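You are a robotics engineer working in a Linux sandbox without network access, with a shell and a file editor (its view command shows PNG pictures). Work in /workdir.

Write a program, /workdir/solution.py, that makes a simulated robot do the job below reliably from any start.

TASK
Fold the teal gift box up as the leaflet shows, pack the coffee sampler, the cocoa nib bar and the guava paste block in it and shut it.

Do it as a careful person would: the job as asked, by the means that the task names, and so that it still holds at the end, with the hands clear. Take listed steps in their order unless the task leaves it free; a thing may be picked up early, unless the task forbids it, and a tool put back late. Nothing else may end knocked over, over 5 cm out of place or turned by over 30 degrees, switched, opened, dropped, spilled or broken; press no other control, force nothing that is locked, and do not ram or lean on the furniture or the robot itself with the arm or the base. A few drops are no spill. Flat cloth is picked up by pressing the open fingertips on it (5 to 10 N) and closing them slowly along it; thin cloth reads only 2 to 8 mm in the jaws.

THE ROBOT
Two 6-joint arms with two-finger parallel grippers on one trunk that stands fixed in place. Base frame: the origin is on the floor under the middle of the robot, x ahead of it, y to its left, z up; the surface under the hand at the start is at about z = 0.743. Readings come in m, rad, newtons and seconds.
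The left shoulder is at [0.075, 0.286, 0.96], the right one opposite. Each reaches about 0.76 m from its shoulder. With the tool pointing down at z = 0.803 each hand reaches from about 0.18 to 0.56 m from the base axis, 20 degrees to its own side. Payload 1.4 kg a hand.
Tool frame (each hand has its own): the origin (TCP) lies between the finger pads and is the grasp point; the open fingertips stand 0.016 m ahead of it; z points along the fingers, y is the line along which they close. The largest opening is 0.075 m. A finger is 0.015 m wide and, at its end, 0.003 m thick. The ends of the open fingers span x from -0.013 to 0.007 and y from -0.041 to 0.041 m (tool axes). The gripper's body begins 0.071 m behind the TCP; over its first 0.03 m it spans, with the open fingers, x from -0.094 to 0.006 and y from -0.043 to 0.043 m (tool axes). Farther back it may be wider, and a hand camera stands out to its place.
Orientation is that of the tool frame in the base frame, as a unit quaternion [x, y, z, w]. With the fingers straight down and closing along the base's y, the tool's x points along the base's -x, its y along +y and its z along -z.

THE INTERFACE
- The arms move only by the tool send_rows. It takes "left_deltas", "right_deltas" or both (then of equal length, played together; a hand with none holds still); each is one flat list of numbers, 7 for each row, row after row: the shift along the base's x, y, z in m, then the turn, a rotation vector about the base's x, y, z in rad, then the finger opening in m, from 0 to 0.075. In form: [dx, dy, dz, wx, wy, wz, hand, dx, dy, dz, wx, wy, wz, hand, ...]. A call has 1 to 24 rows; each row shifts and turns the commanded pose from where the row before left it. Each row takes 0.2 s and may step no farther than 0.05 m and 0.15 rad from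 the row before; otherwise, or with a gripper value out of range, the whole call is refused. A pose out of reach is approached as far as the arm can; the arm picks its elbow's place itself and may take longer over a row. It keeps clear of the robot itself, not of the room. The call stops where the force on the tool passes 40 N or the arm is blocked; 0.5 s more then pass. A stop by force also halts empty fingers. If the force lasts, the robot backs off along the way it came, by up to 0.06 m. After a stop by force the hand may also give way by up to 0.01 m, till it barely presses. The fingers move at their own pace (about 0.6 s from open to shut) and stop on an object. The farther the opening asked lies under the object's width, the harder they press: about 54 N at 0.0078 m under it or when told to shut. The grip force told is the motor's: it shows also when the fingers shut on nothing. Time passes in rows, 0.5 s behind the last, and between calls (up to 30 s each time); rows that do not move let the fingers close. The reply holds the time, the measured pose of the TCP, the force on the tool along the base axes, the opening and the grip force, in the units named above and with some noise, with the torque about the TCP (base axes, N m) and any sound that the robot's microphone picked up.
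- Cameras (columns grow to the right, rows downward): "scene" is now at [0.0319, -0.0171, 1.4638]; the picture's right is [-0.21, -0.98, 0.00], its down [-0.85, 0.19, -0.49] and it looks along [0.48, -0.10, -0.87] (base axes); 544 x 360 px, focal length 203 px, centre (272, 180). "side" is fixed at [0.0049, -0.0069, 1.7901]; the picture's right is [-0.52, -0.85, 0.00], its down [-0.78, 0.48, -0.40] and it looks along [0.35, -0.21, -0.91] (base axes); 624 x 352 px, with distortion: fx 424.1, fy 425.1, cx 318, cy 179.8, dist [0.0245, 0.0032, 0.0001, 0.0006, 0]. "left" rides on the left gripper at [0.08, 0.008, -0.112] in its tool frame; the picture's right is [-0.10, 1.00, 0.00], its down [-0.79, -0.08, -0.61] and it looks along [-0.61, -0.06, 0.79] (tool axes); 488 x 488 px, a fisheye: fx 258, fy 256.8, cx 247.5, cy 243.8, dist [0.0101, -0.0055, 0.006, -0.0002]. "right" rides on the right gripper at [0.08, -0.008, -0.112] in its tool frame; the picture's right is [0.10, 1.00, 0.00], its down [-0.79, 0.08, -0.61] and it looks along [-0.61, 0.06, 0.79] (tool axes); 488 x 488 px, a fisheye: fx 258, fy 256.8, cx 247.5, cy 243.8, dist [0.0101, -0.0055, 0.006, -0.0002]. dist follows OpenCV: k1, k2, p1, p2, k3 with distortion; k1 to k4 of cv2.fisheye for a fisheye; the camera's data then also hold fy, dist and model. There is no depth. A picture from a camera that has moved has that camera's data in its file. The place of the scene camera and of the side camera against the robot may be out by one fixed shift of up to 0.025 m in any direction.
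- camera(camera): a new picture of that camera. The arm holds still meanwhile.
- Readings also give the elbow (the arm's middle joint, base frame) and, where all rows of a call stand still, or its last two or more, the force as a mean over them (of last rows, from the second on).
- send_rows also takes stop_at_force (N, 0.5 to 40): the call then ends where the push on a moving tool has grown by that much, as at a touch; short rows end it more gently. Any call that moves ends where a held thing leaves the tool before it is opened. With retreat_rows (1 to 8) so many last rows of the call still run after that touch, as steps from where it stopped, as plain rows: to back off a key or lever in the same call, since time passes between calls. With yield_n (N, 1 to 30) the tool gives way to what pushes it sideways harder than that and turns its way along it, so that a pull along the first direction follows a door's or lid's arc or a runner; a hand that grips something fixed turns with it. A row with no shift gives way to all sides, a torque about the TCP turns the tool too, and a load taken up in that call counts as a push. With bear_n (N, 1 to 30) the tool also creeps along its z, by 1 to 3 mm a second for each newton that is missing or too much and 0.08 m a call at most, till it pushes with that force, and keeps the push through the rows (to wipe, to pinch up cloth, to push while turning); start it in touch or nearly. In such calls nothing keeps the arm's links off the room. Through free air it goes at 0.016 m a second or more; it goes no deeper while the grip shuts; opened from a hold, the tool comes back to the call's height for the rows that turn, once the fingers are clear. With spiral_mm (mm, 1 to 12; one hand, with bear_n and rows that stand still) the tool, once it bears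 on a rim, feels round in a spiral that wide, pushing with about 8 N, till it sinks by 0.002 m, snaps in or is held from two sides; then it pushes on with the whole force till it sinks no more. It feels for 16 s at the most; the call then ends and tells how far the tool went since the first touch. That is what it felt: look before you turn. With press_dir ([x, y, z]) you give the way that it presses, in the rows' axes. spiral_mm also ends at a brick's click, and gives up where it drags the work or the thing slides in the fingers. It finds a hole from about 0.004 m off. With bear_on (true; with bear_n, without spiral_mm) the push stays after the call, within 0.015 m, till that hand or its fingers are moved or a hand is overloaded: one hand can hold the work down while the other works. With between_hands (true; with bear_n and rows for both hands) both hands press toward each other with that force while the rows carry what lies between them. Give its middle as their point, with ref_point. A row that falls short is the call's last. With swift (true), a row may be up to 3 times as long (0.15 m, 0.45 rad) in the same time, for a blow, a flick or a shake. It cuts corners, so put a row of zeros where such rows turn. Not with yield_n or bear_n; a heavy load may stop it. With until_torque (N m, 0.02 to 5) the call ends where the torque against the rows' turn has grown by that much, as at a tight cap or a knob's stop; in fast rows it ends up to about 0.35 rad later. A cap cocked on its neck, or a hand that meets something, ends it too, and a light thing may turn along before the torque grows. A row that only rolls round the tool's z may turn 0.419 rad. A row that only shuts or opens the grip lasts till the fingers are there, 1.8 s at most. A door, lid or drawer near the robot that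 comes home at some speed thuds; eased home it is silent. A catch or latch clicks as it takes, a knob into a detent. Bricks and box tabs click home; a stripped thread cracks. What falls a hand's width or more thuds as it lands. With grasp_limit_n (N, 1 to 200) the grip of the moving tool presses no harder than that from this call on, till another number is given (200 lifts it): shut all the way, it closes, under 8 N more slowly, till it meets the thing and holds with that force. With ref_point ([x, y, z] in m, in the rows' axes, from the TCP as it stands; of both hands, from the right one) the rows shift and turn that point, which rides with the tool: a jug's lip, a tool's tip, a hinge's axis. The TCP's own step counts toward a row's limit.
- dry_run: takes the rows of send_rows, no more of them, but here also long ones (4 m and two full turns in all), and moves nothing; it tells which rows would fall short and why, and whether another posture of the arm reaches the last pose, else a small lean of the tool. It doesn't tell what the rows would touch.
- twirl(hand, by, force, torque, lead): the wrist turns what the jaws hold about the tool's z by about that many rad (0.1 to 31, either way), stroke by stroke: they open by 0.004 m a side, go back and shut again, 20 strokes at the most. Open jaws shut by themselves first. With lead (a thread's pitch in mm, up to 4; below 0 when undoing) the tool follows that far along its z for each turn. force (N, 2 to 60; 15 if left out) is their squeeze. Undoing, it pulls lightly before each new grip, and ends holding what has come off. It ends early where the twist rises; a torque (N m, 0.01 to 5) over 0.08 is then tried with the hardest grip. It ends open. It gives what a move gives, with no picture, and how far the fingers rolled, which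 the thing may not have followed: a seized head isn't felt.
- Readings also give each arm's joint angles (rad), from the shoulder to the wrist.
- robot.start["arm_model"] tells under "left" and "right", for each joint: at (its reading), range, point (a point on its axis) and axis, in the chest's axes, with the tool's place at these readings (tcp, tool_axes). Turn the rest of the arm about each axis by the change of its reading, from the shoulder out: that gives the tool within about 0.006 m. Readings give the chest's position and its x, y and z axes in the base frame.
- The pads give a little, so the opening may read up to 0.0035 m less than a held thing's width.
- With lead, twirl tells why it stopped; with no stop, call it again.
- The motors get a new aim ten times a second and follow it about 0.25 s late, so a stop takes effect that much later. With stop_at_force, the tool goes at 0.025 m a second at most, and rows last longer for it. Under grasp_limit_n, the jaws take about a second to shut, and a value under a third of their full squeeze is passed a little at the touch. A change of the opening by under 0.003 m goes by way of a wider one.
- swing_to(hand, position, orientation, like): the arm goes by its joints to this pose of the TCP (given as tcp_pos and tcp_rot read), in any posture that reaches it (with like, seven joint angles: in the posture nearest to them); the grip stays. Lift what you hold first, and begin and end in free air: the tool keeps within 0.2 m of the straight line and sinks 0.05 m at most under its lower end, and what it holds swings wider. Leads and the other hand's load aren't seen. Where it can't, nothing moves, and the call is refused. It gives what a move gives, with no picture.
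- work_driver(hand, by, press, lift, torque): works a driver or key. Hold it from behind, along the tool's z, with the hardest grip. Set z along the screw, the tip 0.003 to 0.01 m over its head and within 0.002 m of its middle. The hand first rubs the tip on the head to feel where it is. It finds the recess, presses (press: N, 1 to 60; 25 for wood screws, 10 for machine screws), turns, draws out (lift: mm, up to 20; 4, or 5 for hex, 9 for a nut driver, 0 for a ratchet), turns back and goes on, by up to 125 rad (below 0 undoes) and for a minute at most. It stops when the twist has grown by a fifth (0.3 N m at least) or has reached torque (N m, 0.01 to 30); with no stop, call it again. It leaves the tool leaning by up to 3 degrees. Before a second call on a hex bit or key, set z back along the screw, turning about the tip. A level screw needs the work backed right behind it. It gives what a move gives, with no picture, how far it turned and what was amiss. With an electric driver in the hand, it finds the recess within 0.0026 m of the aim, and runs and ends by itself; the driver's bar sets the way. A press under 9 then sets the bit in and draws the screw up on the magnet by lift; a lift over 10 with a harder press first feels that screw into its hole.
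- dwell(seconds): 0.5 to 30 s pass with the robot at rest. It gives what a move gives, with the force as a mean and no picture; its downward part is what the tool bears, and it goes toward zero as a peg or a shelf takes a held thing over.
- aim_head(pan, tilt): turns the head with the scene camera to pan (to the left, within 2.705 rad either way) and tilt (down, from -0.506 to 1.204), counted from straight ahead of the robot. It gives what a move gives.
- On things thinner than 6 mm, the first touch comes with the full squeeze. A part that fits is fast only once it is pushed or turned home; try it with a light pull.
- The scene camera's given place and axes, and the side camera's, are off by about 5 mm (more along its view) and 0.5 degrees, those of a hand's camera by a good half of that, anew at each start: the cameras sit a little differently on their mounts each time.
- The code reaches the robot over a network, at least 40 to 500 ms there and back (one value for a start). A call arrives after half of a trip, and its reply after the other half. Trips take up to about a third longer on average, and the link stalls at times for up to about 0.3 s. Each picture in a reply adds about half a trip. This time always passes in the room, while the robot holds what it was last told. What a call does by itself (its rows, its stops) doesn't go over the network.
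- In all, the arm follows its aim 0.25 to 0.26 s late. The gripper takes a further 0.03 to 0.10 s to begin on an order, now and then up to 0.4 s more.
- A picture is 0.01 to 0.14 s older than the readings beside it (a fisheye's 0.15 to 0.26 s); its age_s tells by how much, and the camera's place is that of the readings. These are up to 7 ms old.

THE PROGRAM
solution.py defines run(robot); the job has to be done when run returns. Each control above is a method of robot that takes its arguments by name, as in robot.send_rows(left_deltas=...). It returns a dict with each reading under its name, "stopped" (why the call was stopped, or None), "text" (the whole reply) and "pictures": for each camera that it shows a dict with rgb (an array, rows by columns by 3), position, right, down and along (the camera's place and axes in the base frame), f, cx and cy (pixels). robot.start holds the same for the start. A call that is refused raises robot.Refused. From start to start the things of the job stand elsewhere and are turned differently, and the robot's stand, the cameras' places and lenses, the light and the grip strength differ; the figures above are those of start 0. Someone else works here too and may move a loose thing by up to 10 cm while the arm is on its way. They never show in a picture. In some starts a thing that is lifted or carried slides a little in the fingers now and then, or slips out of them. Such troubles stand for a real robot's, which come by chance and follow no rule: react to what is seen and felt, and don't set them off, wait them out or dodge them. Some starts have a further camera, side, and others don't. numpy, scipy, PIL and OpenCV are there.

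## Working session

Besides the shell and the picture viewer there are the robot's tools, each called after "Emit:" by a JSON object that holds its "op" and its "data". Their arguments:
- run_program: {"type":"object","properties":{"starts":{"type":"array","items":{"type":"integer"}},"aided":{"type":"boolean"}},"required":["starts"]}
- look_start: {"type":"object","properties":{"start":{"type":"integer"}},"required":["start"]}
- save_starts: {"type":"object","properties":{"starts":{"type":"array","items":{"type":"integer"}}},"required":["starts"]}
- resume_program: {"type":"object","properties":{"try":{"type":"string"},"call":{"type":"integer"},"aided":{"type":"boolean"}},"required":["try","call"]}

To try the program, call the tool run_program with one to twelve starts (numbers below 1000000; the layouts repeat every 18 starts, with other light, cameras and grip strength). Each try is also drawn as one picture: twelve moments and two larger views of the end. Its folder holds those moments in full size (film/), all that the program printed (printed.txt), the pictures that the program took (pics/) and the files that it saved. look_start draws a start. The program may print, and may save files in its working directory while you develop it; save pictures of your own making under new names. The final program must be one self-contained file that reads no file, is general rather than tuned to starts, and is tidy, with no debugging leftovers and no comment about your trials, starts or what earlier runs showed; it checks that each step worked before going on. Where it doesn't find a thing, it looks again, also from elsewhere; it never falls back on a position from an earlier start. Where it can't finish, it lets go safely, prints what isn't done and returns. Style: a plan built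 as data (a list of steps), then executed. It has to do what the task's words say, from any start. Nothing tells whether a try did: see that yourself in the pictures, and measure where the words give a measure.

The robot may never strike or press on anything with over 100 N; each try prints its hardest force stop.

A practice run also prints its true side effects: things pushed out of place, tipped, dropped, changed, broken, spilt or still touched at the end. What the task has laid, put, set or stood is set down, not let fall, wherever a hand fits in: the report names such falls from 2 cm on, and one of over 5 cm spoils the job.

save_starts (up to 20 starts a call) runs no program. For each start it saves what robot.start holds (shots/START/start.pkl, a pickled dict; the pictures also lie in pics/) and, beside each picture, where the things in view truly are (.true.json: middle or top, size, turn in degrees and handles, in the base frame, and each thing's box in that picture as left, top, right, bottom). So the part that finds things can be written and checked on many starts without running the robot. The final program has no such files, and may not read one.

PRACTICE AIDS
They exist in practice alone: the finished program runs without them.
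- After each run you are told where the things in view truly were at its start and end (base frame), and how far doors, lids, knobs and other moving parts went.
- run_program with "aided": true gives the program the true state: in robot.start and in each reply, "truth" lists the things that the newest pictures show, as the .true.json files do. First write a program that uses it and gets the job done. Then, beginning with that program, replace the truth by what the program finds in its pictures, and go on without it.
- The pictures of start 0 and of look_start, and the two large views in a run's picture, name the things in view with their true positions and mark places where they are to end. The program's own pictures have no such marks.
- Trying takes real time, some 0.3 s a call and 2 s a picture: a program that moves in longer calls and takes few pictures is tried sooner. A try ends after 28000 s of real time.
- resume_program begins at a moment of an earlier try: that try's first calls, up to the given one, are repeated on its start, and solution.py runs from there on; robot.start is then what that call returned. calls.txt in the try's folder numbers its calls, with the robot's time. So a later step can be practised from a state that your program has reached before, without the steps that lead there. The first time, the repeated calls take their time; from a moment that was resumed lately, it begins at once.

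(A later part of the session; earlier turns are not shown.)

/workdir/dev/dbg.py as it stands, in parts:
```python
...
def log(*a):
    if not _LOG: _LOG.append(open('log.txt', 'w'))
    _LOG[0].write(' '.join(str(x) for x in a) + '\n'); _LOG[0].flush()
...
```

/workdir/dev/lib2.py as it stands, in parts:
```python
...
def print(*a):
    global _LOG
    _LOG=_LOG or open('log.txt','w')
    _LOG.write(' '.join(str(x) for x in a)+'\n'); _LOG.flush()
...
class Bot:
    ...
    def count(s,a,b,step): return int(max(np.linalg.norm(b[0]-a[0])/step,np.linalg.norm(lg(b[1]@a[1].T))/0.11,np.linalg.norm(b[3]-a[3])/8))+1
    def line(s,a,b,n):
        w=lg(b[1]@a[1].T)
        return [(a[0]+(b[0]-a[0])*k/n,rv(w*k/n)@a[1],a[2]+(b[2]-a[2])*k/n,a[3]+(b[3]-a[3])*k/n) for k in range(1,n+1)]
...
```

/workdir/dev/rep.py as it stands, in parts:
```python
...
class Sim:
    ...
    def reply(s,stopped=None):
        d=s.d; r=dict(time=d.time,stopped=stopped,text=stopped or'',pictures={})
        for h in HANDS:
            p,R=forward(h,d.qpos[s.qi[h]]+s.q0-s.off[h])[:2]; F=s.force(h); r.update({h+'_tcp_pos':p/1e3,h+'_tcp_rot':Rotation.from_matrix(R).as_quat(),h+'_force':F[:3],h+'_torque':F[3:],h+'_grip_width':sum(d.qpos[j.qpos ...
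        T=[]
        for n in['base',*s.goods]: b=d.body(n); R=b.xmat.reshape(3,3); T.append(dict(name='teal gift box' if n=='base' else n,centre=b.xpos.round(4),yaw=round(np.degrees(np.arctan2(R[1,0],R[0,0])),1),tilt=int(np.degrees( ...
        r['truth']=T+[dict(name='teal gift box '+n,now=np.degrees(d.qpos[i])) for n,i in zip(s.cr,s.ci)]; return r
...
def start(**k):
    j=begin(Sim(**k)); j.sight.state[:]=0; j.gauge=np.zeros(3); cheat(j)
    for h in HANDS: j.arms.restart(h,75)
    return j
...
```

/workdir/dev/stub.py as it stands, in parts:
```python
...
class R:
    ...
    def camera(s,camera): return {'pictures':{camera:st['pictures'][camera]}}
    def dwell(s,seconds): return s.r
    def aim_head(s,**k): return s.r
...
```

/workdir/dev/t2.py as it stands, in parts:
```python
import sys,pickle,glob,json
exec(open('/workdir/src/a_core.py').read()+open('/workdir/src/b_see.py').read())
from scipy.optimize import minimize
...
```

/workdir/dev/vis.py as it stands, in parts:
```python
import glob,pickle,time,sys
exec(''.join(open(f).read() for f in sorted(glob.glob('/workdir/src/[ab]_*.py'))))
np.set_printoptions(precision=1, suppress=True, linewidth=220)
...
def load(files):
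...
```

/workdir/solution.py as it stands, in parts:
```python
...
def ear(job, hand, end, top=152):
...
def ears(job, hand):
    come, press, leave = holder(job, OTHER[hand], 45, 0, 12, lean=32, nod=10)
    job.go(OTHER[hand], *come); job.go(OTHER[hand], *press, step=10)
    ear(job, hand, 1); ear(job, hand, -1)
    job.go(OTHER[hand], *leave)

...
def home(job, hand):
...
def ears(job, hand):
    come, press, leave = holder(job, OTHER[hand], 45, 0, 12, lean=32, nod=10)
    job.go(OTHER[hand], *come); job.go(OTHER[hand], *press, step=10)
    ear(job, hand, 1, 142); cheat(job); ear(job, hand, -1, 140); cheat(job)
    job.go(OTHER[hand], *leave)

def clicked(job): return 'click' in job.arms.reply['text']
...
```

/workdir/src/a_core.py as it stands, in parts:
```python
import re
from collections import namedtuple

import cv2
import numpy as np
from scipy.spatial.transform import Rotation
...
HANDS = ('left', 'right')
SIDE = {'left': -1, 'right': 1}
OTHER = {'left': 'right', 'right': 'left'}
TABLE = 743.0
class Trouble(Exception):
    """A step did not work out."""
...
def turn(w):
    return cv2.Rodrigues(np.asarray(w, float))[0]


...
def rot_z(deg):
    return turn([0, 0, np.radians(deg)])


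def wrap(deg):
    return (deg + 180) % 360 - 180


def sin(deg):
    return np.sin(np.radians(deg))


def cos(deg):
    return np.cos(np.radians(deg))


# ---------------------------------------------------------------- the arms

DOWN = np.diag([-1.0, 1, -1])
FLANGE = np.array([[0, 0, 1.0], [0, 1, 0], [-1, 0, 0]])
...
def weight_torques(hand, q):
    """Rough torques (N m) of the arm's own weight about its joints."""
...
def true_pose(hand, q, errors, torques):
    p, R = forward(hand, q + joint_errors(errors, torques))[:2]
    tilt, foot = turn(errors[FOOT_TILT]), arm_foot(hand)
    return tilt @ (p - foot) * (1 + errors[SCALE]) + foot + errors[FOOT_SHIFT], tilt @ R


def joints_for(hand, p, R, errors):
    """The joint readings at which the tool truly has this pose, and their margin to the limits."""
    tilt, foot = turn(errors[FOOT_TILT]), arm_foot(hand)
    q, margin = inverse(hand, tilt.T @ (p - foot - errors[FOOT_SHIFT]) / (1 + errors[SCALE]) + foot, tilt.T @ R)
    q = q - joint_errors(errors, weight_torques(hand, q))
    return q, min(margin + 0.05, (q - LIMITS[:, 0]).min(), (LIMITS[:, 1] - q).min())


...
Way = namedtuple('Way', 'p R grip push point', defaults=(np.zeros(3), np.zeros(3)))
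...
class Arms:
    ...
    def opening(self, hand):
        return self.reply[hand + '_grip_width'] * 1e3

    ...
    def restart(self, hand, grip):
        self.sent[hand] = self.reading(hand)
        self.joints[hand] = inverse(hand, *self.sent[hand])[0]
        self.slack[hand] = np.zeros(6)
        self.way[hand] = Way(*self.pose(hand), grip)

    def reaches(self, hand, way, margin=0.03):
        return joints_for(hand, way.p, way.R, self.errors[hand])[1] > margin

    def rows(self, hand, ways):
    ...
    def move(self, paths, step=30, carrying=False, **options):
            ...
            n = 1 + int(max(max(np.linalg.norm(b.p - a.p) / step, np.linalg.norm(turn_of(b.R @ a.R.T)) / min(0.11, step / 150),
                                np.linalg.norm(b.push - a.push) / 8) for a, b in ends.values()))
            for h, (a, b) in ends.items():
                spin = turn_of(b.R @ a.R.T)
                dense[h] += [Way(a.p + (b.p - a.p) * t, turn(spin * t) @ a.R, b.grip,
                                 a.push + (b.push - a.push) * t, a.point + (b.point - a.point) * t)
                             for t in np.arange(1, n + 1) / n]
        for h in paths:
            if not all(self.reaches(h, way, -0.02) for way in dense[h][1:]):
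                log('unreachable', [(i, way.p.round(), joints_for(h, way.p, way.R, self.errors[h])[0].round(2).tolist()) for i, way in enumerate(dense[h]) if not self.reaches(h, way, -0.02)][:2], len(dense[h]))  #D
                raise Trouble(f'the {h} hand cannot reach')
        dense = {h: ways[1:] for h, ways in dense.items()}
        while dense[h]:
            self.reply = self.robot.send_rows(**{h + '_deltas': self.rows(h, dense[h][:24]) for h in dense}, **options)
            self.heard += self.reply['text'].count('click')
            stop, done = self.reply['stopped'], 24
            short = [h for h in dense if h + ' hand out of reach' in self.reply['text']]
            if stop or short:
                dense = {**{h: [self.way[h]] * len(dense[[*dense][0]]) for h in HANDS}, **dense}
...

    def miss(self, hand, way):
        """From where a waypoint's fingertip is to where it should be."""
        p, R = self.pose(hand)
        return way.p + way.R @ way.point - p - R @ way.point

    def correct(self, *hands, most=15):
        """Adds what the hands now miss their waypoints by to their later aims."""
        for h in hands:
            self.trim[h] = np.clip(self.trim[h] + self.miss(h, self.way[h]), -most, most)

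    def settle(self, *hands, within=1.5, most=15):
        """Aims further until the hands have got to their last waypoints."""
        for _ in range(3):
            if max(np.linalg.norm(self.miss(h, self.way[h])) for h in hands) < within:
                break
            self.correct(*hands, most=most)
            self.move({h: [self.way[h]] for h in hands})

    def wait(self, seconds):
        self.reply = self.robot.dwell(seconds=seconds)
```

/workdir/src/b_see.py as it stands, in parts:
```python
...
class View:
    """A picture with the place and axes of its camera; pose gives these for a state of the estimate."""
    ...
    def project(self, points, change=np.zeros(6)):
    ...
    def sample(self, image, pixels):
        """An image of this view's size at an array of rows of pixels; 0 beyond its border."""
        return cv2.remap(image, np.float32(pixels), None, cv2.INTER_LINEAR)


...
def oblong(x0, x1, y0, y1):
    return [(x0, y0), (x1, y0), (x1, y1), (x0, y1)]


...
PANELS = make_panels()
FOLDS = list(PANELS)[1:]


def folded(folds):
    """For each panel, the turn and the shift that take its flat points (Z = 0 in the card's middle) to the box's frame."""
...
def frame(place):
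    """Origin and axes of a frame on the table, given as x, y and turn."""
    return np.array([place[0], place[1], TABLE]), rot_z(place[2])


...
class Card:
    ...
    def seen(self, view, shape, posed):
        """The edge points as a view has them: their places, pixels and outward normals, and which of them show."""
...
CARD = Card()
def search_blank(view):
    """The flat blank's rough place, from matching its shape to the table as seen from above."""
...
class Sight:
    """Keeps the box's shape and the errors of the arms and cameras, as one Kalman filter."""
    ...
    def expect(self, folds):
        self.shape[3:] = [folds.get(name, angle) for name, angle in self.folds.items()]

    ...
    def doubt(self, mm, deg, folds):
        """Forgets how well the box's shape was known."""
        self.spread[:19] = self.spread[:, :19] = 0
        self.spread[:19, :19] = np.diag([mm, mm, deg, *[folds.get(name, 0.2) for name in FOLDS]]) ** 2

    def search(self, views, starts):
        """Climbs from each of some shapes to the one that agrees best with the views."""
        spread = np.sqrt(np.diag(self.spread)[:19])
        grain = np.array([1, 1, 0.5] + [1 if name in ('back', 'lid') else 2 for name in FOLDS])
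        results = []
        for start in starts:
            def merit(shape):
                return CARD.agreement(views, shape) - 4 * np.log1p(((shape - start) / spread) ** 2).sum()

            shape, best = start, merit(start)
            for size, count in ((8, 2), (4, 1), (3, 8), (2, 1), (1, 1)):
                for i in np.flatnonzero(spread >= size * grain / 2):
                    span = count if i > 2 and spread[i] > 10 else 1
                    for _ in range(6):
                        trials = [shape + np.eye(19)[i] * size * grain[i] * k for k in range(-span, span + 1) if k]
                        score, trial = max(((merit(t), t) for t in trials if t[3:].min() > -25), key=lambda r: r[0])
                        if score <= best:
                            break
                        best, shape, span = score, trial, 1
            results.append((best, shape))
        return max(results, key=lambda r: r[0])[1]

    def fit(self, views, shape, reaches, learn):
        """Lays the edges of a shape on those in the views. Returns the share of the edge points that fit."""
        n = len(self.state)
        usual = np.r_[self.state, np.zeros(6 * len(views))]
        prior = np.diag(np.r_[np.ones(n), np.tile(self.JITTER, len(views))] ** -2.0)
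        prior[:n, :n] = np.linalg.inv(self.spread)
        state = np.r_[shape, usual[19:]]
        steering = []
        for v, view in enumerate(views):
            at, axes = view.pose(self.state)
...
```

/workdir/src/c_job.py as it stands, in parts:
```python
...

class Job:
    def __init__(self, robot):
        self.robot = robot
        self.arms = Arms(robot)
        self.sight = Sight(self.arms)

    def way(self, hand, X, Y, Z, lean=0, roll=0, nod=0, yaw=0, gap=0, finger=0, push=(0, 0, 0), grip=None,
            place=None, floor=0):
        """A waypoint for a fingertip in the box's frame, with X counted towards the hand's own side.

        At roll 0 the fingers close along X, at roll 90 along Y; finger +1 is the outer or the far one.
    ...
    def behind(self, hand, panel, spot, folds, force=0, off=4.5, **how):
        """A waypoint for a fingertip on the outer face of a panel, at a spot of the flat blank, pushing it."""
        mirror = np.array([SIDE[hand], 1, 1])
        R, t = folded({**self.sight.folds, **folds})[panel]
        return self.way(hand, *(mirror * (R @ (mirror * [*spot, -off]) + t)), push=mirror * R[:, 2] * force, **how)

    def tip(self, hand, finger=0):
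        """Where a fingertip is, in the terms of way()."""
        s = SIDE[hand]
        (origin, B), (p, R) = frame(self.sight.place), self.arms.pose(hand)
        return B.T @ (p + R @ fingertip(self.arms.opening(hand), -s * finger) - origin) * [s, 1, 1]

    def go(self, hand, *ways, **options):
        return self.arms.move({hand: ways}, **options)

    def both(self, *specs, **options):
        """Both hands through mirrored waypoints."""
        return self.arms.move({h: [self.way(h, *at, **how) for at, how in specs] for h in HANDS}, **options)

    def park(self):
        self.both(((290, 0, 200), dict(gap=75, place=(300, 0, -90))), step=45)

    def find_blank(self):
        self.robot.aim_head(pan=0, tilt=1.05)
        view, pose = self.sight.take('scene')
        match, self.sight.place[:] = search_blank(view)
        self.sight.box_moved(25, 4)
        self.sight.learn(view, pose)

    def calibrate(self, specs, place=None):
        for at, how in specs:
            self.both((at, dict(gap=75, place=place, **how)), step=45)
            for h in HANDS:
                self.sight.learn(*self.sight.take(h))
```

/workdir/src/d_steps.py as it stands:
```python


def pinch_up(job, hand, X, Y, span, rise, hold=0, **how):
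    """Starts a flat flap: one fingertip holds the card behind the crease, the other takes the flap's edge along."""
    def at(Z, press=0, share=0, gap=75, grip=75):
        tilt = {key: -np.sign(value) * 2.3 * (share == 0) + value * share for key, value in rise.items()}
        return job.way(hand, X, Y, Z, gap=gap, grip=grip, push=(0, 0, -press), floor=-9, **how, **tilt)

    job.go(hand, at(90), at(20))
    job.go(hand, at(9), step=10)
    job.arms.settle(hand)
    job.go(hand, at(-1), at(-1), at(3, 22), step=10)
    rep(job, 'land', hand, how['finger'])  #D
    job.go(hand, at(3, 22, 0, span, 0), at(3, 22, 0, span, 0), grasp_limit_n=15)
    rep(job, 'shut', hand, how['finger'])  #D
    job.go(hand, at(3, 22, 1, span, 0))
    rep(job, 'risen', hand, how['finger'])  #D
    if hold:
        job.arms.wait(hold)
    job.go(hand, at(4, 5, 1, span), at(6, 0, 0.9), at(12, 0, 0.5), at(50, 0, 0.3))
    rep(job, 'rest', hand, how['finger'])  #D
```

View /workdir/pics/a.png

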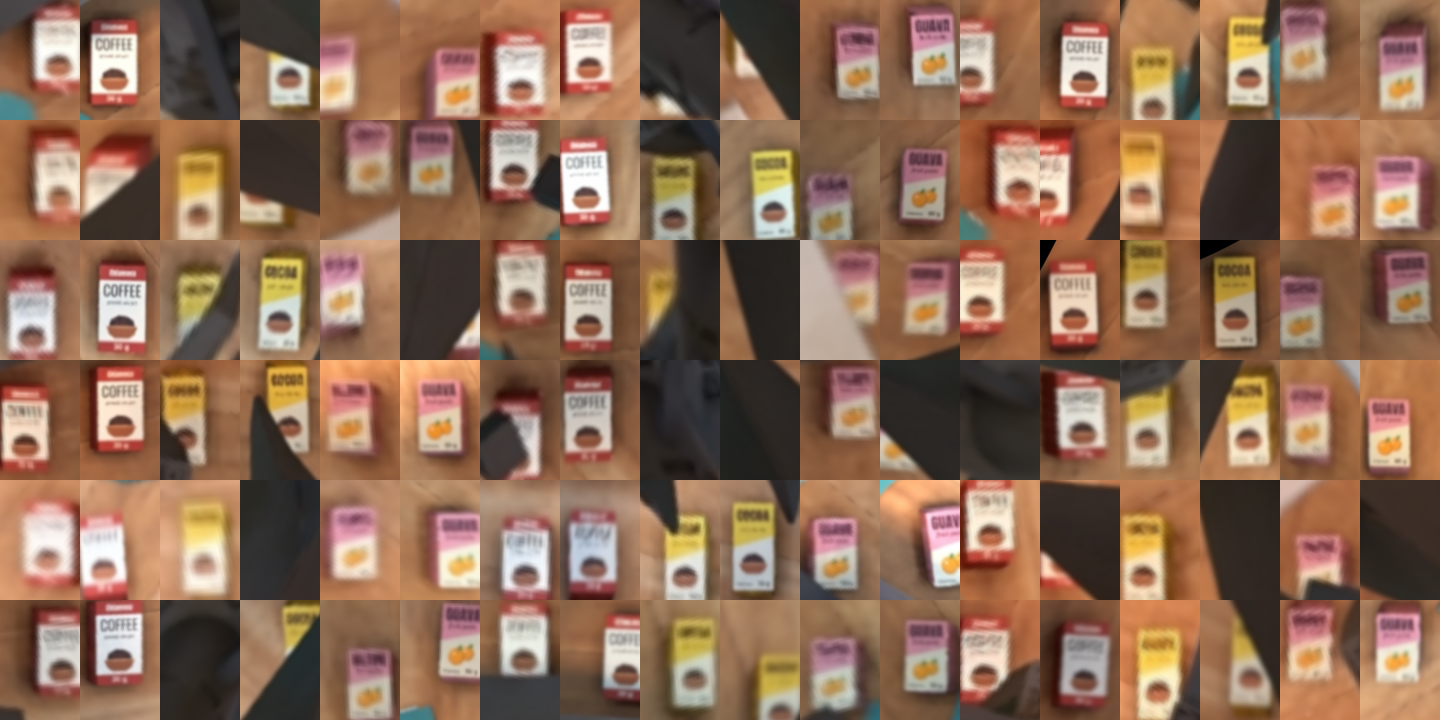

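```bash
cd /workdir/src; cat > bb_things.py <<'E'


# ---------------------------------------------------------------- the goods and the table

# A good's width, length and height, its colour, the outline of the white field on its top,
# the row of its title, and the colour and row of its picture.
Good = namedtuple('Good', 'size colour field title ink picture')
GOODS = {
    'coffee sampler': Good((46, 85, 20), (170, 45, 45), oblong(-23, 23, -33, 30), 17, (130, 65, 50), -16),
    'cocoa nib bar': Good((40, 88, 16), (215, 180, 45), [(-20, -44), (20, -44), (20, 12), (-20, -8)], 33, (130, 65, 50), -17),
    'guava paste block': Good((42, 70, 17), (205, 110, 165), [(-21, -35), (21, -35), (21, 9), (-21, -6)], 25, (225, 145, 45), -12)}
WOOD = (160, 112, 75)


def shades(rgb):
    """Brightness and two colour differences, which the light only shifts."""
    red, green, blue = np.log(rgb + 12).transpose(2, 0, 1)
    return cv2.GaussianBlur(np.dstack([(red + green + blue) / 3, 1.6 * (red - green), 1.2 * (green - blue)]), (0, 0), 0.8)


def sketch(good, cell, border):
    """A good's top as it looks from above, with a border of table."""
    half = np.ceil((np.array(good.size[:2]) / 2 + border) / cell) * cell + cell / 2
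    image = np.full((*np.int32(half[::-1] * 8), 3), WOOD, np.float32)
    width, length = good.size[0] / 2, good.size[1] / 2
    circle = np.linspace(0, 360, 24)
    for outline, colour in ((oblong(-width, width, -length, length), good.colour), (good.field, (220, 215, 205)),
                            (np.c_[13 * cos(circle), 10 * sin(circle) + good.picture], good.ink)):
        cv2.fillPoly(image, [np.int32((outline + half) * 4)], colour)
    (x0, y0), (x1, y1) = np.int32((np.array([(-17, good.title - 5), (17, good.title + 5)]) + half) * 4)
    image[y0:y1, x0:x1] *= 0.6
    return shades(cv2.resize(image, tuple(np.int32(np.round(2 * half / cell))), interpolation=cv2.INTER_AREA))


def match_good(view, good, middle, axes, reach, turns, cell, border):
    """The best match of a good's top in a plane: its score, middle and turn."""
    template = sketch(good, cell, border)
    n = int(reach / cell)
    u, v = np.meshgrid(*[(np.arange(-n, n + size) - (size - 1) / 2) * cell for size in template.shape[1::-1]])
    best = (-1, middle, 0)
    for angle in turns:
        A = axes @ rot_z(angle)
        patch = view.sample(view.rgb, view.project(middle + np.dstack([u, v]) @ A[:, :2].T))
        match = cv2.matchTemplate(shades(patch), template, cv2.TM_CCOEFF_NORMED)
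        i, j = np.unravel_index(match.argmax(), match.shape)
        if match[i, j] > best[0]:
            best = (match[i, j], middle + A[:, :2] @ [j - n, i - n] * cell, angle)
    return best


def find_good(view, good, middle, reach, axes=np.eye(3), turns=range(0, 360, 12), border=5):
    _, middle, angle = match_good(view, good, middle, axes, reach, turns, 4, border)
    return match_good(view, good, middle, axes, 6, angle + np.arange(-9, 10, 1.5), 1.5, border)


def table_map(view, x, y):
    """Where the table shows bare wood and where paper, on a grid of places."""
    rgb = view.sample(view.rgb, view.project(np.stack([x, y, np.full_like(x, TABLE)], -1))) + 5
    warmth, light = np.log(rgb[..., 0] / rgb[..., 2]), rgb.sum(2)
    warm = warmth > 0.3
    usual, level = np.median(warmth[warm]), np.median(light[warm])
    wood = (np.abs(warmth - usual) < 0.25) & (light > 0.4 * level) & (light < 1.7 * level)
    return wood, (warmth < usual - 0.3) & (rgb[..., 0] > 0.75 * rgb[..., 1]) & (light > 0.9 * level)


def find_leaflet(view):
    """How far ahead the leaflet stands."""
    x, y = np.meshgrid(np.arange(300.0, 1000, 4), np.arange(-300.0, 300, 4))
    paper = cv2.morphologyEx(np.uint8(table_map(view, x, y)[1]), cv2.MORPH_CLOSE, np.ones((5, 5)))
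    paper = cv2.morphologyEx(paper, cv2.MORPH_OPEN, np.ones((27, 3)), borderValue=0)
    return x[(paper > 0) & (np.abs(y) < 110)].min(initial=x.max())
E
cd ../dev; sed -i 's#src/\[ab\]_\*.py#src/[ab]*_*.py#' vis.py; cat > g2.py <<'E'
exec(open('vis.py').read())
import json
def V(c): return View(c,lambda s:(np.array(c['position'])*1e3,np.array([c['right'],c['down'],c['along']],float).T),None)
F=[655,690,690,640,680,665,755,610,760,725,615,605,665,800,630,710,830,735]
for k in range(18):
    st=pickle.load(open(f'/workdir/shots/{k}/start.pkl','rb')); T={}
    for f in glob.glob(f'/workdir/shots/{k}/**/*.true.json',recursive=True):
        d=json.load(open(f)); d=d if isinstance(d,list) else d.get('things',d)
        for t in d: T[t['name']]=t
    vs={m:V(p) for m,p in st['pictures'].items()}; txt=''; t0=time.time()
    for n,g in GOODS.items():
        c=np.array(T[n]['centre'])*1e3; txt+=' | '+n[:5]
        for m in('scene','left','right'):
            s,p,a=find_good(vs[m],g,np.array([400,0,743.+g.size[2]]),600); ok=np.linalg.norm((p-c)[:2])<45
            txt+=f" {s:.2f}"+(f"({wrap(a-T[n]['yaw']):.0f})" if ok else 'x')
    print(k,txt,'leaf',find_leaflet(vs['scene']),F[k],f'{time.time()-t0:.0f}s')
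E
python3 g2.py
```

```text
0  | coffe 0.73(-2) 0.73(-2) 0.49x | cocoa 0.53x 0.59x 0.77(-4) | guava 0.75(2) 0.64(29) 0.76(0) leaf 672.0 655 8s
1  | coffe 0.64(2) 0.52x 0.64(-2) | cocoa 0.74(-8) 0.59x 0.79(-0) | guava 0.73(-2) 0.56x 0.77(0) leaf 576.0 690 6s
2  | coffe 0.66(-0) 0.76(-0) 0.64x | cocoa 0.63x 0.78(-4) 0.69x | guava 0.78(2) 0.67(-0) 0.53x leaf 688.0 690 6s
3  | coffe 0.70(2) 0.71(0) 0.56x | cocoa 0.57(80) 0.62x 0.74(1) | guava 0.75(0) 0.68(-4) 0.77(-1) leaf 996.0 640 6s
4  | coffe 0.71(0) 0.69(5) 0.70(4) | cocoa 0.81(2) 0.55x 0.61x | guava 0.78(0) 0.50x 0.78(0) leaf 684.0 680 7s
5  | coffe 0.72(-2) 0.72(0) 0.71(-7) | cocoa 0.58x 0.57x 0.62x | guava 0.80(0) 0.49x 0.81(-4) leaf 672.0 665 6s
6  | coffe 0.74(-1) 0.73(0) 0.50x | cocoa 0.52x 0.60x 0.57x | guava 0.78(1) 0.53x 0.78(2) leaf 768.0 755 6s
7  | coffe 0.68(-4) 0.76(3) 0.52x | cocoa 0.76(2) 0.78(6) 0.80(2) | guava 0.81(2) 0.79(4) 0.81(-2) leaf 616.0 610 6s
8  | coffe 0.70(3) 0.77(0) 0.73(-2) | cocoa 0.59x 0.60x 0.82(-0) | guava 0.65(-3) 0.75x 0.79(-3) leaf 768.0 760 7s
9  | coffe 0.55x 0.71(1) 0.67(-5) | cocoa 0.61x 0.55x 0.57x | guava 0.74(-2) 0.74(-1) 0.56x leaf 728.0 725 7s
10  | coffe 0.66(0) 0.66(-1) 0.56x | cocoa 0.71(-11) 0.83(-0) 0.61x | guava 0.71(0) 0.53x 0.72(8) leaf 624.0 615 6s
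11  | coffe 0.52x 0.69(-3) 0.67(-2) | cocoa 0.79(0) 0.63x 0.65x | guava 0.72(1) 0.57x 0.79(-2) leaf 612.0 605 6s
12  | coffe 0.73(-1) 0.76(-2) 0.68(2) | cocoa 0.79(4) 0.74(5) 0.82(0) | guava 0.75(1) 0.73(-0) 0.80(1) leaf 576.0 665 6s
13  | coffe 0.69(-2) 0.70(-0) 0.74(-0) | cocoa 0.80(2) 0.51x 0.61(12) | guava 0.80(0) 0.46x 0.81(-1) leaf 816.0 800 6s
14  | coffe 0.73(0) 0.73(0) 0.58x | cocoa 0.76(-4) 0.77(2) 0.63(35) | guava 0.78(0) 0.52x 0.79(4) leaf 648.0 630 6s
15  | coffe 0.47x 0.67(0) 0.66(2) | cocoa 0.63x 0.73(-6) 0.75(-2) | guava 0.78(-0) 0.62(-176) 0.78(1) leaf 708.0 710 6s
16  | coffe 0.66(2) 0.52x 0.61(2) | cocoa 0.79(2) 0.54x 0.63(14) | guava 0.56x 0.60(-1) 0.51x leaf 836.0 830 6s
17  | coffe 0.63(-2) 0.71(-2) 0.53x | cocoa 0.74(-4) 0.56x 0.82(-0) | guava 0.79(2) 0.64(-12) 0.80(0) leaf 996.0 735 6s
```

```bash
cd /workdir/dev; cat > g3.py <<'E'
exec(open('vis.py').read())
import json
def V(c): return View(c,lambda s:(np.array(c['position'])*1e3,np.array([c['right'],c['down'],c['along']],float).T),None)
acc={n:[] for n in GOODS}
for k in range(18):
    st=pickle.load(open(f'/workdir/shots/{k}/start.pkl','rb')); T={}
    for f in glob.glob(f'/workdir/shots/{k}/**/*.true.json',recursive=True):
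        d=json.load(open(f)); d=d if isinstance(d,list) else d.get('things',d)
        for t in d: T[t['name']]=t
    for n,g in GOODS.items():
        c=np.array(T[n]['centre'])*1e3; c[2]=743+g.size[2]
        for m in('left','right'):
            v=V(st['pictures'][m]); s,p,a=find_good(v,g,c,44,turns=[T[n]['yaw']])
            if s>0.7 and np.linalg.norm(v.at-p)<420:
                u,w=np.meshgrid(np.arange(-35,35.1,.25),np.arange(55,-55.1,-.25)); acc[n].append(v.sample(v.rgb,v.project(np.stack([u,w,0*u],-1)@rot_z(a).T+p)))
ims=[]
for n,l in acc.items():
    im=np.mean(l,0); print(n,len(l),[im[int((55-y)*4),int((35+x)*4)].round() for x,y in((-15,GOODS[n].size[1]/2-5),(12,12),(-16,-26),(0,-16),(30,0),(0,25))]); im=im.astype(np.uint8)
    for y in range(-50,51,10): cv2.line(im,(0,(55-y)*4),(12,(55-y)*4),(0,0,255) if y else (255,255,255))
    for x in range(-30,31,10): cv2.line(im,((35+x)*4,0),((35+x)*4,12),(0,0,255) if x else (255,255,255))
    ims.append(im)
cv2.imwrite('/workdir/pics/a.png',np.hstack(ims)[...,::-1])
E
python3 g3.py
```

```text
coffee sampler 8 [array([175.,  85.,  78.], dtype=float32), array([222., 215., 206.], dtype=float32), array([243., 235., 225.], dtype=float32), array([166., 112.,  87.], dtype=float32), array([138.,  93.,  64.], dtype=float32), array([211., 200., 191.], dtype=float32)]
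cocoa nib bar 5 [array([176., 148.,  75.], dtype=float32), array([208., 183.,  82.], dtype=float32), array([201., 197., 186.], dtype=float32), array([121.,  87.,  76.], dtype=float32), array([96., 83., 62.], dtype=float32), array([173., 149.,  67.], dtype=float32)]
guava paste block 6 [array([176., 113., 125.], dtype=float32), array([199., 128., 143.], dtype=float32), array([209., 203., 187.], dtype=float32), array([228., 150.,  55.], dtype=float32), array([150., 105.,  75.], dtype=float32), array([126.,  77.,  89.], dtype=float32)]
```

View /workdir/pics/a.png

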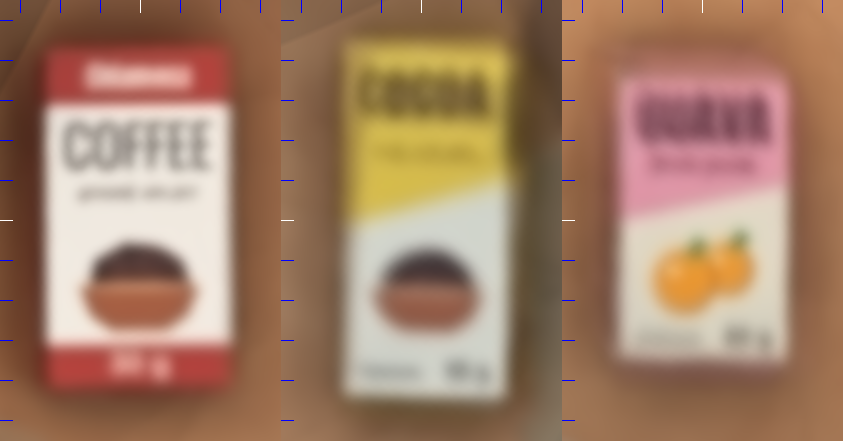

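```bash
cd /workdir/src; python3 - <<'E'
s=open('bb_things.py').read()
a=s.index("# A good's width"); b=s.index('def shades')
s=s[:a]+'''def oval(x, y, across, along, first=0, last=360):
    angles = np.linspace(first, last, 16)
    return np.c_[x + across * cos(angles), y + along * sin(angles)]


def bowl(y):
    return [(oval(0, y, 14, 13, 180), (160, 95, 70)), (oval(0, y, 12, 9, 0, 180), (80, 60, 58))]


# A good's width, length and height, its colour, and the patches of the print on its top.
Good = namedtuple('Good', 'size colour print')
GOODS = {
    'coffee sampler': Good((46, 85, 20), (178, 62, 60), [
        (oblong(-23, 23, -31, 29), (238, 230, 220)), (oblong(-18, 18, 12, 24), (175, 165, 160)),
        (oblong(-13, 13, 32, 39), (220, 160, 155)), (oblong(-7, 7, -38, -33), (210, 135, 130)), *bowl(-15)]),
    'cocoa nib bar': Good((40, 88, 16), (215, 190, 75), [
        ([(-20, -44), (20, -44), (20, 10), (-20, -1)], (215, 212, 200)), (oblong(-16, 16, 26, 37), (120, 102, 58)),
        (oblong(-16, 16, -40, -36), (165, 163, 155)), *bowl(-16)]),
    'guava paste block': Good((42, 70, 17), (215, 138, 160), [
        ([(-21, -35), (21, -35), (21, 9), (-21, 0)], (218, 210, 192)), (oblong(-17, 17, 19, 31), (135, 85, 98)),
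        (oblong(-16, 16, -32, -27), (172, 165, 150)), (oval(-4, -15, 8.5, 8.5), (232, 155, 55)),
        (oval(6, -12, 7, 7), (232, 155, 55))])}
SHADED_WOOD = (135, 92, 68)


'''+s[b:]
a=s.index("    width, length = good.size[0]"); b=s.index("    return shades(cv2.resize")
s=s[:a]+'''    width, length = good.size[0] / 2, good.size[1] / 2
    for outline, colour in [(oblong(-width, width, -length, length), good.colour), *good.print]:
        cv2.fillPoly(image, [np.int32((outline + half) * 4)], colour)
'''+s[b:]
s=s.replace('3), WOOD,','3), SHADED_WOOD,').replace('half = np.ceil((np.array(good.size[:2]) / 2 + border) / cell) * cell + cell / 2','half = np.round((np.array(good.size[:2]) + 2 * border) / cell) * cell / 2').replace('border=5','border=3')
s=s.replace("return match_good(view, good, middle, axes, 6, angle + np.arange(-9, 10, 1.5), 1.5, border)","return match_good(view, good, middle, axes, 6, angle + np.arange(-9, 10, 1.5), 2, border)").replace('(0, 0), 0.8)','(0, 0), 1)')
open('bb_things.py','w').write(s)
E
cd ../dev; python3 g2.py | cut -c1-130
```

```text
0  | coffe 0.91(0) 0.91(-2) 0.68x | cocoa 0.62x 0.63x 0.87(-4) | guava 0.87(4) 0.79(26) 0.91(2) leaf 672.0 655 8s
1  | coffe 0.87(1) 0.68x 0.89(-2) | cocoa 0.88(1) 0.68x 0.88(-2) | guava 0.87(0) 0.66x 0.91(-2) leaf 576.0 690 6s
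2  | coffe 0.87(-0) 0.94(-0) 0.64x | cocoa 0.78x 0.95(-2) 0.78x | guava 0.89(1) 0.81(-0) 0.68x leaf 688.0 690 6s
3  | coffe 0.91(0) 0.92(2) 0.71x | cocoa 0.69x 0.65(44) 0.86(1) | guava 0.88(-1) 0.84(-1) 0.93(0) leaf 996.0 640 5s
4  | coffe 0.91(0) 0.87(5) 0.84(2) | cocoa 0.86(2) 0.65x 0.79x | guava 0.90(0) 0.62x 0.94(2) leaf 684.0 680 6s
5  | coffe 0.91(-1) 0.93(0) 0.89(-6) | cocoa 0.64x 0.60x 0.70x | guava 0.92(2) 0.59x 0.94(-2) leaf 672.0 665 6s
6  | coffe 0.93(0) 0.91(0) 0.69x | cocoa 0.64x 0.67x 0.63x | guava 0.92(1) 0.65x 0.94(2) leaf 768.0 755 6s
7  | coffe 0.88(-3) 0.94(3) 0.68x | cocoa 0.91(-0) 0.93(2) 0.92(1) | guava 0.91(2) 0.92(8) 0.94(-3) leaf 616.0 610 7s
8  | coffe 0.90(0) 0.95(0) 0.94(0) | cocoa 0.69x 0.68x 0.89(-0) | guava 0.79(-2) 0.89x 0.93(-4) leaf 768.0 760 7s
9  | coffe 0.71x 0.90(1) 0.87(-5) | cocoa 0.67x 0.63x 0.60x | guava 0.90(-1) 0.89(2) 0.68x leaf 728.0 725 7s
10  | coffe 0.87(-1) 0.86(-1) 0.76x | cocoa 0.80(-10) 0.95(-0) 0.62x | guava 0.87(2) 0.62x 0.93(10) leaf 624.0 615 6s
11  | coffe 0.63x 0.87(-3) 0.88(-2) | cocoa 0.89(0) 0.69x 0.66x | guava 0.87(-0) 0.82x 0.94(-0) leaf 612.0 605 6s
12  | coffe 0.94(-1) 0.94(-2) 0.90(0) | cocoa 0.88(0) 0.87(5) 0.92(0) | guava 0.88(2) 0.88(-0) 0.95(1) leaf 576.0 665 7s
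13  | coffe 0.91(-0) 0.92(1) 0.94(1) | cocoa 0.88(0) 0.57x 0.71(20) | guava 0.92(-1) 0.56x 0.95(-1) leaf 816.0 800 6s
14  | coffe 0.94(0) 0.92(2) 0.72x | cocoa 0.91(-1) 0.93(0) 0.72(30) | guava 0.93(0) 0.67x 0.95(2) leaf 648.0 630 6s
15  | coffe 0.69x 0.90(2) 0.89(4) | cocoa 0.64x 0.87(-4) 0.86(-1) | guava 0.90(1) 0.66x 0.89(1) leaf 708.0 710 6s
16  | coffe 0.89(1) 0.66x 0.85(2) | cocoa 0.91(1) 0.61x 0.72(18) | guava 0.69x 0.63x 0.63x leaf 836.0 830 7s
17  | coffe 0.72x 0.92(-4) 0.68x | cocoa 0.86(-5) 0.64x 0.90(-2) | guava 0.90(2) 0.78(-12) 0.93(0) leaf 996.0 735 7s
```

```bash
cd /workdir/src; cp c_job.py ../dev/c_job_old.py; python3 - <<'E'
s=open('a_core.py').read()
s=s.replace('''    def miss(self, hand, way):''','''    def swing(self, goals):
        """Takes {hand: waypoint} through free air, turning each joint evenly."""
        paths = {}
        for h, goal in goals.items():
            first, last = (joints_for(h, way.p, way.R, self.errors[h])[0] for way in (self.way[h], goal))
            paths[h] = [Way(*true_pose(h, q, self.errors[h], weight_torques(h, q)), goal.grip)
                        for q in np.linspace(first, last, 5)[1:-1]] + [goal]
        self.move(paths, step=45)

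    def miss(self, hand, way):''')
s=s.replace('''    def reaches(self, hand, way, margin=0.03):
        return joints_for(hand, way.p, way.R, self.errors[hand])[1] > margin
''','''    def margin(self, hand, *ways):
        """How far the joints stay from their limits at these waypoints."""
        return min(joints_for(hand, way.p, way.R, self.errors[hand])[1] for way in ways)
''')
a=s.index("            if not all(self.reaches(h, way, -0.02)"); b=s.index("                raise Trouble(f'the {h} hand cannot reach')")
s=s[:a]+"""            note_margin(self, h, dense[h][1:])  #D
            if self.margin(h, *dense[h][1:]) < min(self.margin(h, dense[h][0]), 0) - 0.03:
"""+s[b:]
s=s.replace('''    def wait(self, seconds):
        self.reply = self.robot.dwell(seconds=seconds)''','''    def wait(self, seconds):
        self.reply = self.robot.dwell(seconds=seconds)
        self.heard += self.reply['text'].count('click')''')
s=s.replace('from collections import namedtuple\n','from collections import namedtuple\nfrom functools import partial\nfrom itertools import product\n')
s=s.replace('''def cos(deg):
    return np.cos(np.radians(deg))
''','''def cos(deg):
    return np.cos(np.radians(deg))


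def ramp(x, xs, **lists):
    return {key: np.interp(x, xs, ys) for key, ys in lists.items()}
''')
open('a_core.py','w').write(s)

s=open('b_see.py').read()
s=s.replace("FOLDS = list(PANELS)[1:]\n","""FOLDS = list(PANELS)[1:]
FOLD_RANGE = np.array([{'front': (-2, 110), 'back': (-2, 110), 'lid': (-20, 91), 'outer': (-2, 95)}.get(
    name.split()[-1], (-20, 120)) for name in FOLDS]).T
""")
s=s.replace("for size, count in ((8, 2), (4, 1), (3, 8), (2, 1), (1, 1)):","for size, count in ((20, 0), (8, 2), (4, 1), (3, 8), (2, 1), (1, 1)):")
s=s.replace("""                for i in np.flatnonzero(spread >= size * grain / 2):
                    span = count if i > 2 and spread[i] > 10 else 1
""","""                for i in np.flatnonzero((spread >= size * grain / 2)[:19 if count else 3]):
                    span = count if i > 2 and spread[i] > 10 else 1
""")
s=s.replace("""                        score, trial = max(((merit(t), t) for t in trials if t[3:].min() > -25), key=lambda r: r[0])
""","""                        trials = [np.r_[t[:3], np.clip(t[3:], *FOLD_RANGE)] for t in trials]
                        score, trial = max(((merit(t), t) for t in trials), key=lambda r: r[0])
""")
s=s.replace("Returns the share of the edge points that fit.","False if too few of them fit.")
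open('b_see.py','w').write(s)

s=open('bb_things.py').read()
a=s.index('def find_good'); b=s.index('def table_map')
s=s[:a]+'''def find_good(view, name, middle, reach, axes=np.eye(3), turns=range(0, 360, 12), border=3):
    """As match_good, first coarsely and then finely; the score is 0 where another good fits better."""
    _, middle, angle = match_good(view, GOODS[name], middle, axes, reach, turns, 4, border)
    score, middle, angle = match_good(view, GOODS[name], middle, axes, 6, angle + np.arange(-9, 10, 1.5), 2, border)
    rival = max(match_good(view, GOODS[other], middle, axes, 10, [angle], 2, border)[0] for other in GOODS if other != name)
    return score * (score > rival), middle, angle


'''+s[b:]
open('bb_things.py','w').write(s)

s=open('c_job.py').read()
s=s[:s.index('    def go(self')]
s=s.replace('''        self.sight = Sight(self.arms)
''','''        self.sight = Sight(self.arms)
        self.goods = {}             # where each good was last seen: x, y and turn
        self.table_views = []
        self.leaflet = None         # how far ahead it stands
        self.clicked = set()
''')
s=s.replace("class Job:\n",'''def berth(x):
    """The place straight ahead at which the box faces the robot."""
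    return np.array([x, 0, -90.0])


def offset(place, goal):
    return np.r_[goal[:2] - place[:2], wrap(goal[2] - place[2])]


def drawn_back(way, mm):
    return way._replace(p=way.p - way.R[:, 2] * mm, push=np.zeros(3))


class Job:
    """What is known about the things on the table, and moves in the box's terms."""

''')
s+='''    def go(self, hand, *ways, **options):
        self.arms.move({hand: ways}, **options)

    def both(self, at, *specs, **options):
        """Both hands through the waypoints at(hand, *spec)."""
        self.arms.move({h: [at(h, *spec) for spec in specs] for h in HANDS}, **options)

    def hover(self, hands, X=270, Y=-30, Z=180, **how):
        """Swings open hands to a pose in the air beside the box."""
        x, y, _ = self.sight.place
        place = (np.clip(x, 330, 430), np.clip(y, -50, 50), -90)
        self.arms.swing({h: self.way(h, X, Y, Z, **{'gap': 75, 'place': place, 'roll': 20, **how}) for h in hands})

    def let_go(self):
        """Opens the hands where they are and takes them out of the work, each as far as it can go."""
        for h in HANDS:
            self.arms.restart(h, 75)
            self.arms.trim[h][:] = 0
        here = dict(self.arms.way)
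        out = {h: drawn_back(way, 70) for h, way in here.items()}
        moves = [{h: [here[h]] * 4 for h in HANDS}]
        for h in HANDS:
            wide = out[h]._replace(p=np.r_[out[h].p[:1], -SIDE[h] * max(240, abs(out[h].p[1])), max(out[h].p[2], TABLE + 150)])
            moves += [{h: [out[h]]}, {h: [wide._replace(p=np.r_[out[h].p[:2], wide.p[2]])]}, {h: [wide]}]
        for paths in moves:
            try:
                self.arms.move(paths, step=20)
            except Trouble as trouble:
                log('let_go', trouble)  #D

    def look(self, before, loose=(), spread=3, scene=True):
        """Finds the box's shape anew, from what it is thought to be and from what it was before."""
        sight = self.sight
        self.hover(HANDS, 165, -10, 170, lean=25, roll=80)
        views = [sight.take(h) for h in HANDS]
        fast = {f'{h} {part}': 90 for h in self.clicked for part in ('outer', 'top', 'inner', 'front ear', 'back ear')}
        sight.expect(fast)
        for wider in (False, True):
            if scene or wider:
                self.hover(HANDS, 300, -20, 170)
                views = views[:2] + [sight.take('scene')]
            sight.doubt(30, 12, {name: 25 if wider or name in loose else spread for name in FOLDS if name not in fast})
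            starts = [sight.shape.copy(), np.r_[before[:3], [fast.get(name, a) for name, a in zip(FOLDS, before[3:])]]]
            if wider:
                starts += [starts[0] + np.r_[80 * cos(a), 80 * sin(a), np.zeros(17)] for a in range(0, 360, 90)]
            fits = sight.fit(views, sight.search(views, starts), (5, 4, 3, 3))
            compare(self)  #D
            if fits:
                return
        raise Trouble('the box is not to be made out')

    def find_blank(self):
        """Finds the flat blank anywhere on the table."""
        for pan in (0, 0.5, -0.5):
            self.robot.aim_head(pan=pan, tilt=1.05)
            view = self.sight.take('scene')
            match, self.sight.place[:] = search_blank(view)
            self.sight.doubt(25, 4, {})
            if match > 0.4 and self.sight.fit([view], self.sight.shape, (8, 8, 7, 7, 4, 3), learn=True):
                log('match', round(match, 2)); compare(self)  #D
                return view
        raise Trouble('the blank is not in sight')

    def calibrate(self, poses, place):
        """Learns the arms' errors from pictures of the flat blank, taken in various postures."""
        for at, how in poses:
            self.arms.move({h: [self.way(h, *at, gap=75, place=place, **how)] for h in HANDS}, step=45)
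            for h in HANDS:
                ok = self.sight.fit([self.sight.take(h)], self.sight.shape, (35, 25, 15, 8, 5, 3, 3), learn=True)
                log('  cal', h, ok, self.sight.note)  #D

    def spot(self, view, name, around, reach, level=0, border=3):
        """Notes a good's place if the view shows it, and tells how well it matched."""
        score, middle, angle = find_good(view, name, np.r_[around[:2], TABLE + level + GOODS[name].size[2]], reach, border=border)
        log('  spot', name[:5], round(score, 2), middle[:2].round(), angle, true_good(self, name))  #D
        if score > 0.8:
            self.goods[name] = np.r_[middle[:2], angle]
        return score

    def survey(self, names):
        """Looks over the table from one pose after another, till these goods have been seen clearly."""
        best = dict.fromkeys(names, (0.8, None))
        self.table_views = []
        for X, Y, Z, roll in ((330, 30, 220, 80), (230, 0, 220, 80), (450, 30, 220, 80), (330, -60, 200, 0), (330, 120, 180, 20)):
            self.hover(HANDS, X, Y, Z, roll=roll, nod=8, place=berth(370))
            views = [self.sight.take(camera) for camera in (*HANDS, 'scene')]
            self.table_views += views
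            for name, view in product(names, views):
                score, middle, angle = find_good(view, name, np.array([420, view.at[1] * 0.8, TABLE + GOODS[name].size[2]]),
                                                 650 if view is views[2] else 380)
                best[name] = max(best[name], (score, np.r_[middle[:2], angle]), key=lambda match: match[0])
            log('survey', [(n[:5], round(s, 2), p is not None and p.round(), true_good(self, n)) for n, (s, p) in best.items()])  #D
            if len(self.table_views) > 3 and all(score > 0.86 for score, _ in best.values()):
                break
        for name, (_, place) in best.items():
            self.goods.pop(name, None)
            if place is not None:
                self.goods[name] = place
'''
s=s.replace("self.arms.move({hand: ways}, **options)\n\n    def both(self, at","self.arms.move({hand: ways}, **options)\n\n    def both(self, at")
open('c_job.py','w').write(s)
s=open('b_see.py').read().replace("def fit(self, views, shape, reaches, learn):","def fit(self, views, shape, reaches, learn=False):"); open('b_see.py','w').write(s)
E
cat > d1_goods.py <<'E'


# ---------------------------------------------------------------- handling the goods

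# How a good is held: the hand, the turn of the grip against the good, and the hand's nod and lean.
Hold = namedtuple('Hold', 'hand twist nod lean')

# Each good's place across the box: where it is lowered, where it is set down, and its tilt on the way.
SLOTS = {'coffee sampler': (-42, -45, 9), 'cocoa nib bar': (16, 3, 0), 'guava paste block': (52, 50, -9)}


def at_good(job, name, hold, place, up=0, grip=75, tilt=0):
    """The waypoint at which a hand has a good that lies at this place, or so much above it."""
    width, _, height = GOODS[name].size
    lean = hold.lean + SIDE[hold.hand] * tilt
    Z = max(height - 13, 4) + abs(sin(lean)) * width / 2 + up
    return job.way(hold.hand, 0, -max(up - 60, 0) * 0.4, Z, nod=hold.nod, lean=lean, grip=grip,
                   place=(*place[:2], place[2] + hold.twist))


def best_hold(job, name, nods, goal=None):
    """The most comfortable hold with which a good can be picked up, and set down lengthwise at a goal."""
    place, rated = job.goods[name], []
    hand = 'left' if place[1] > 0 else 'right'
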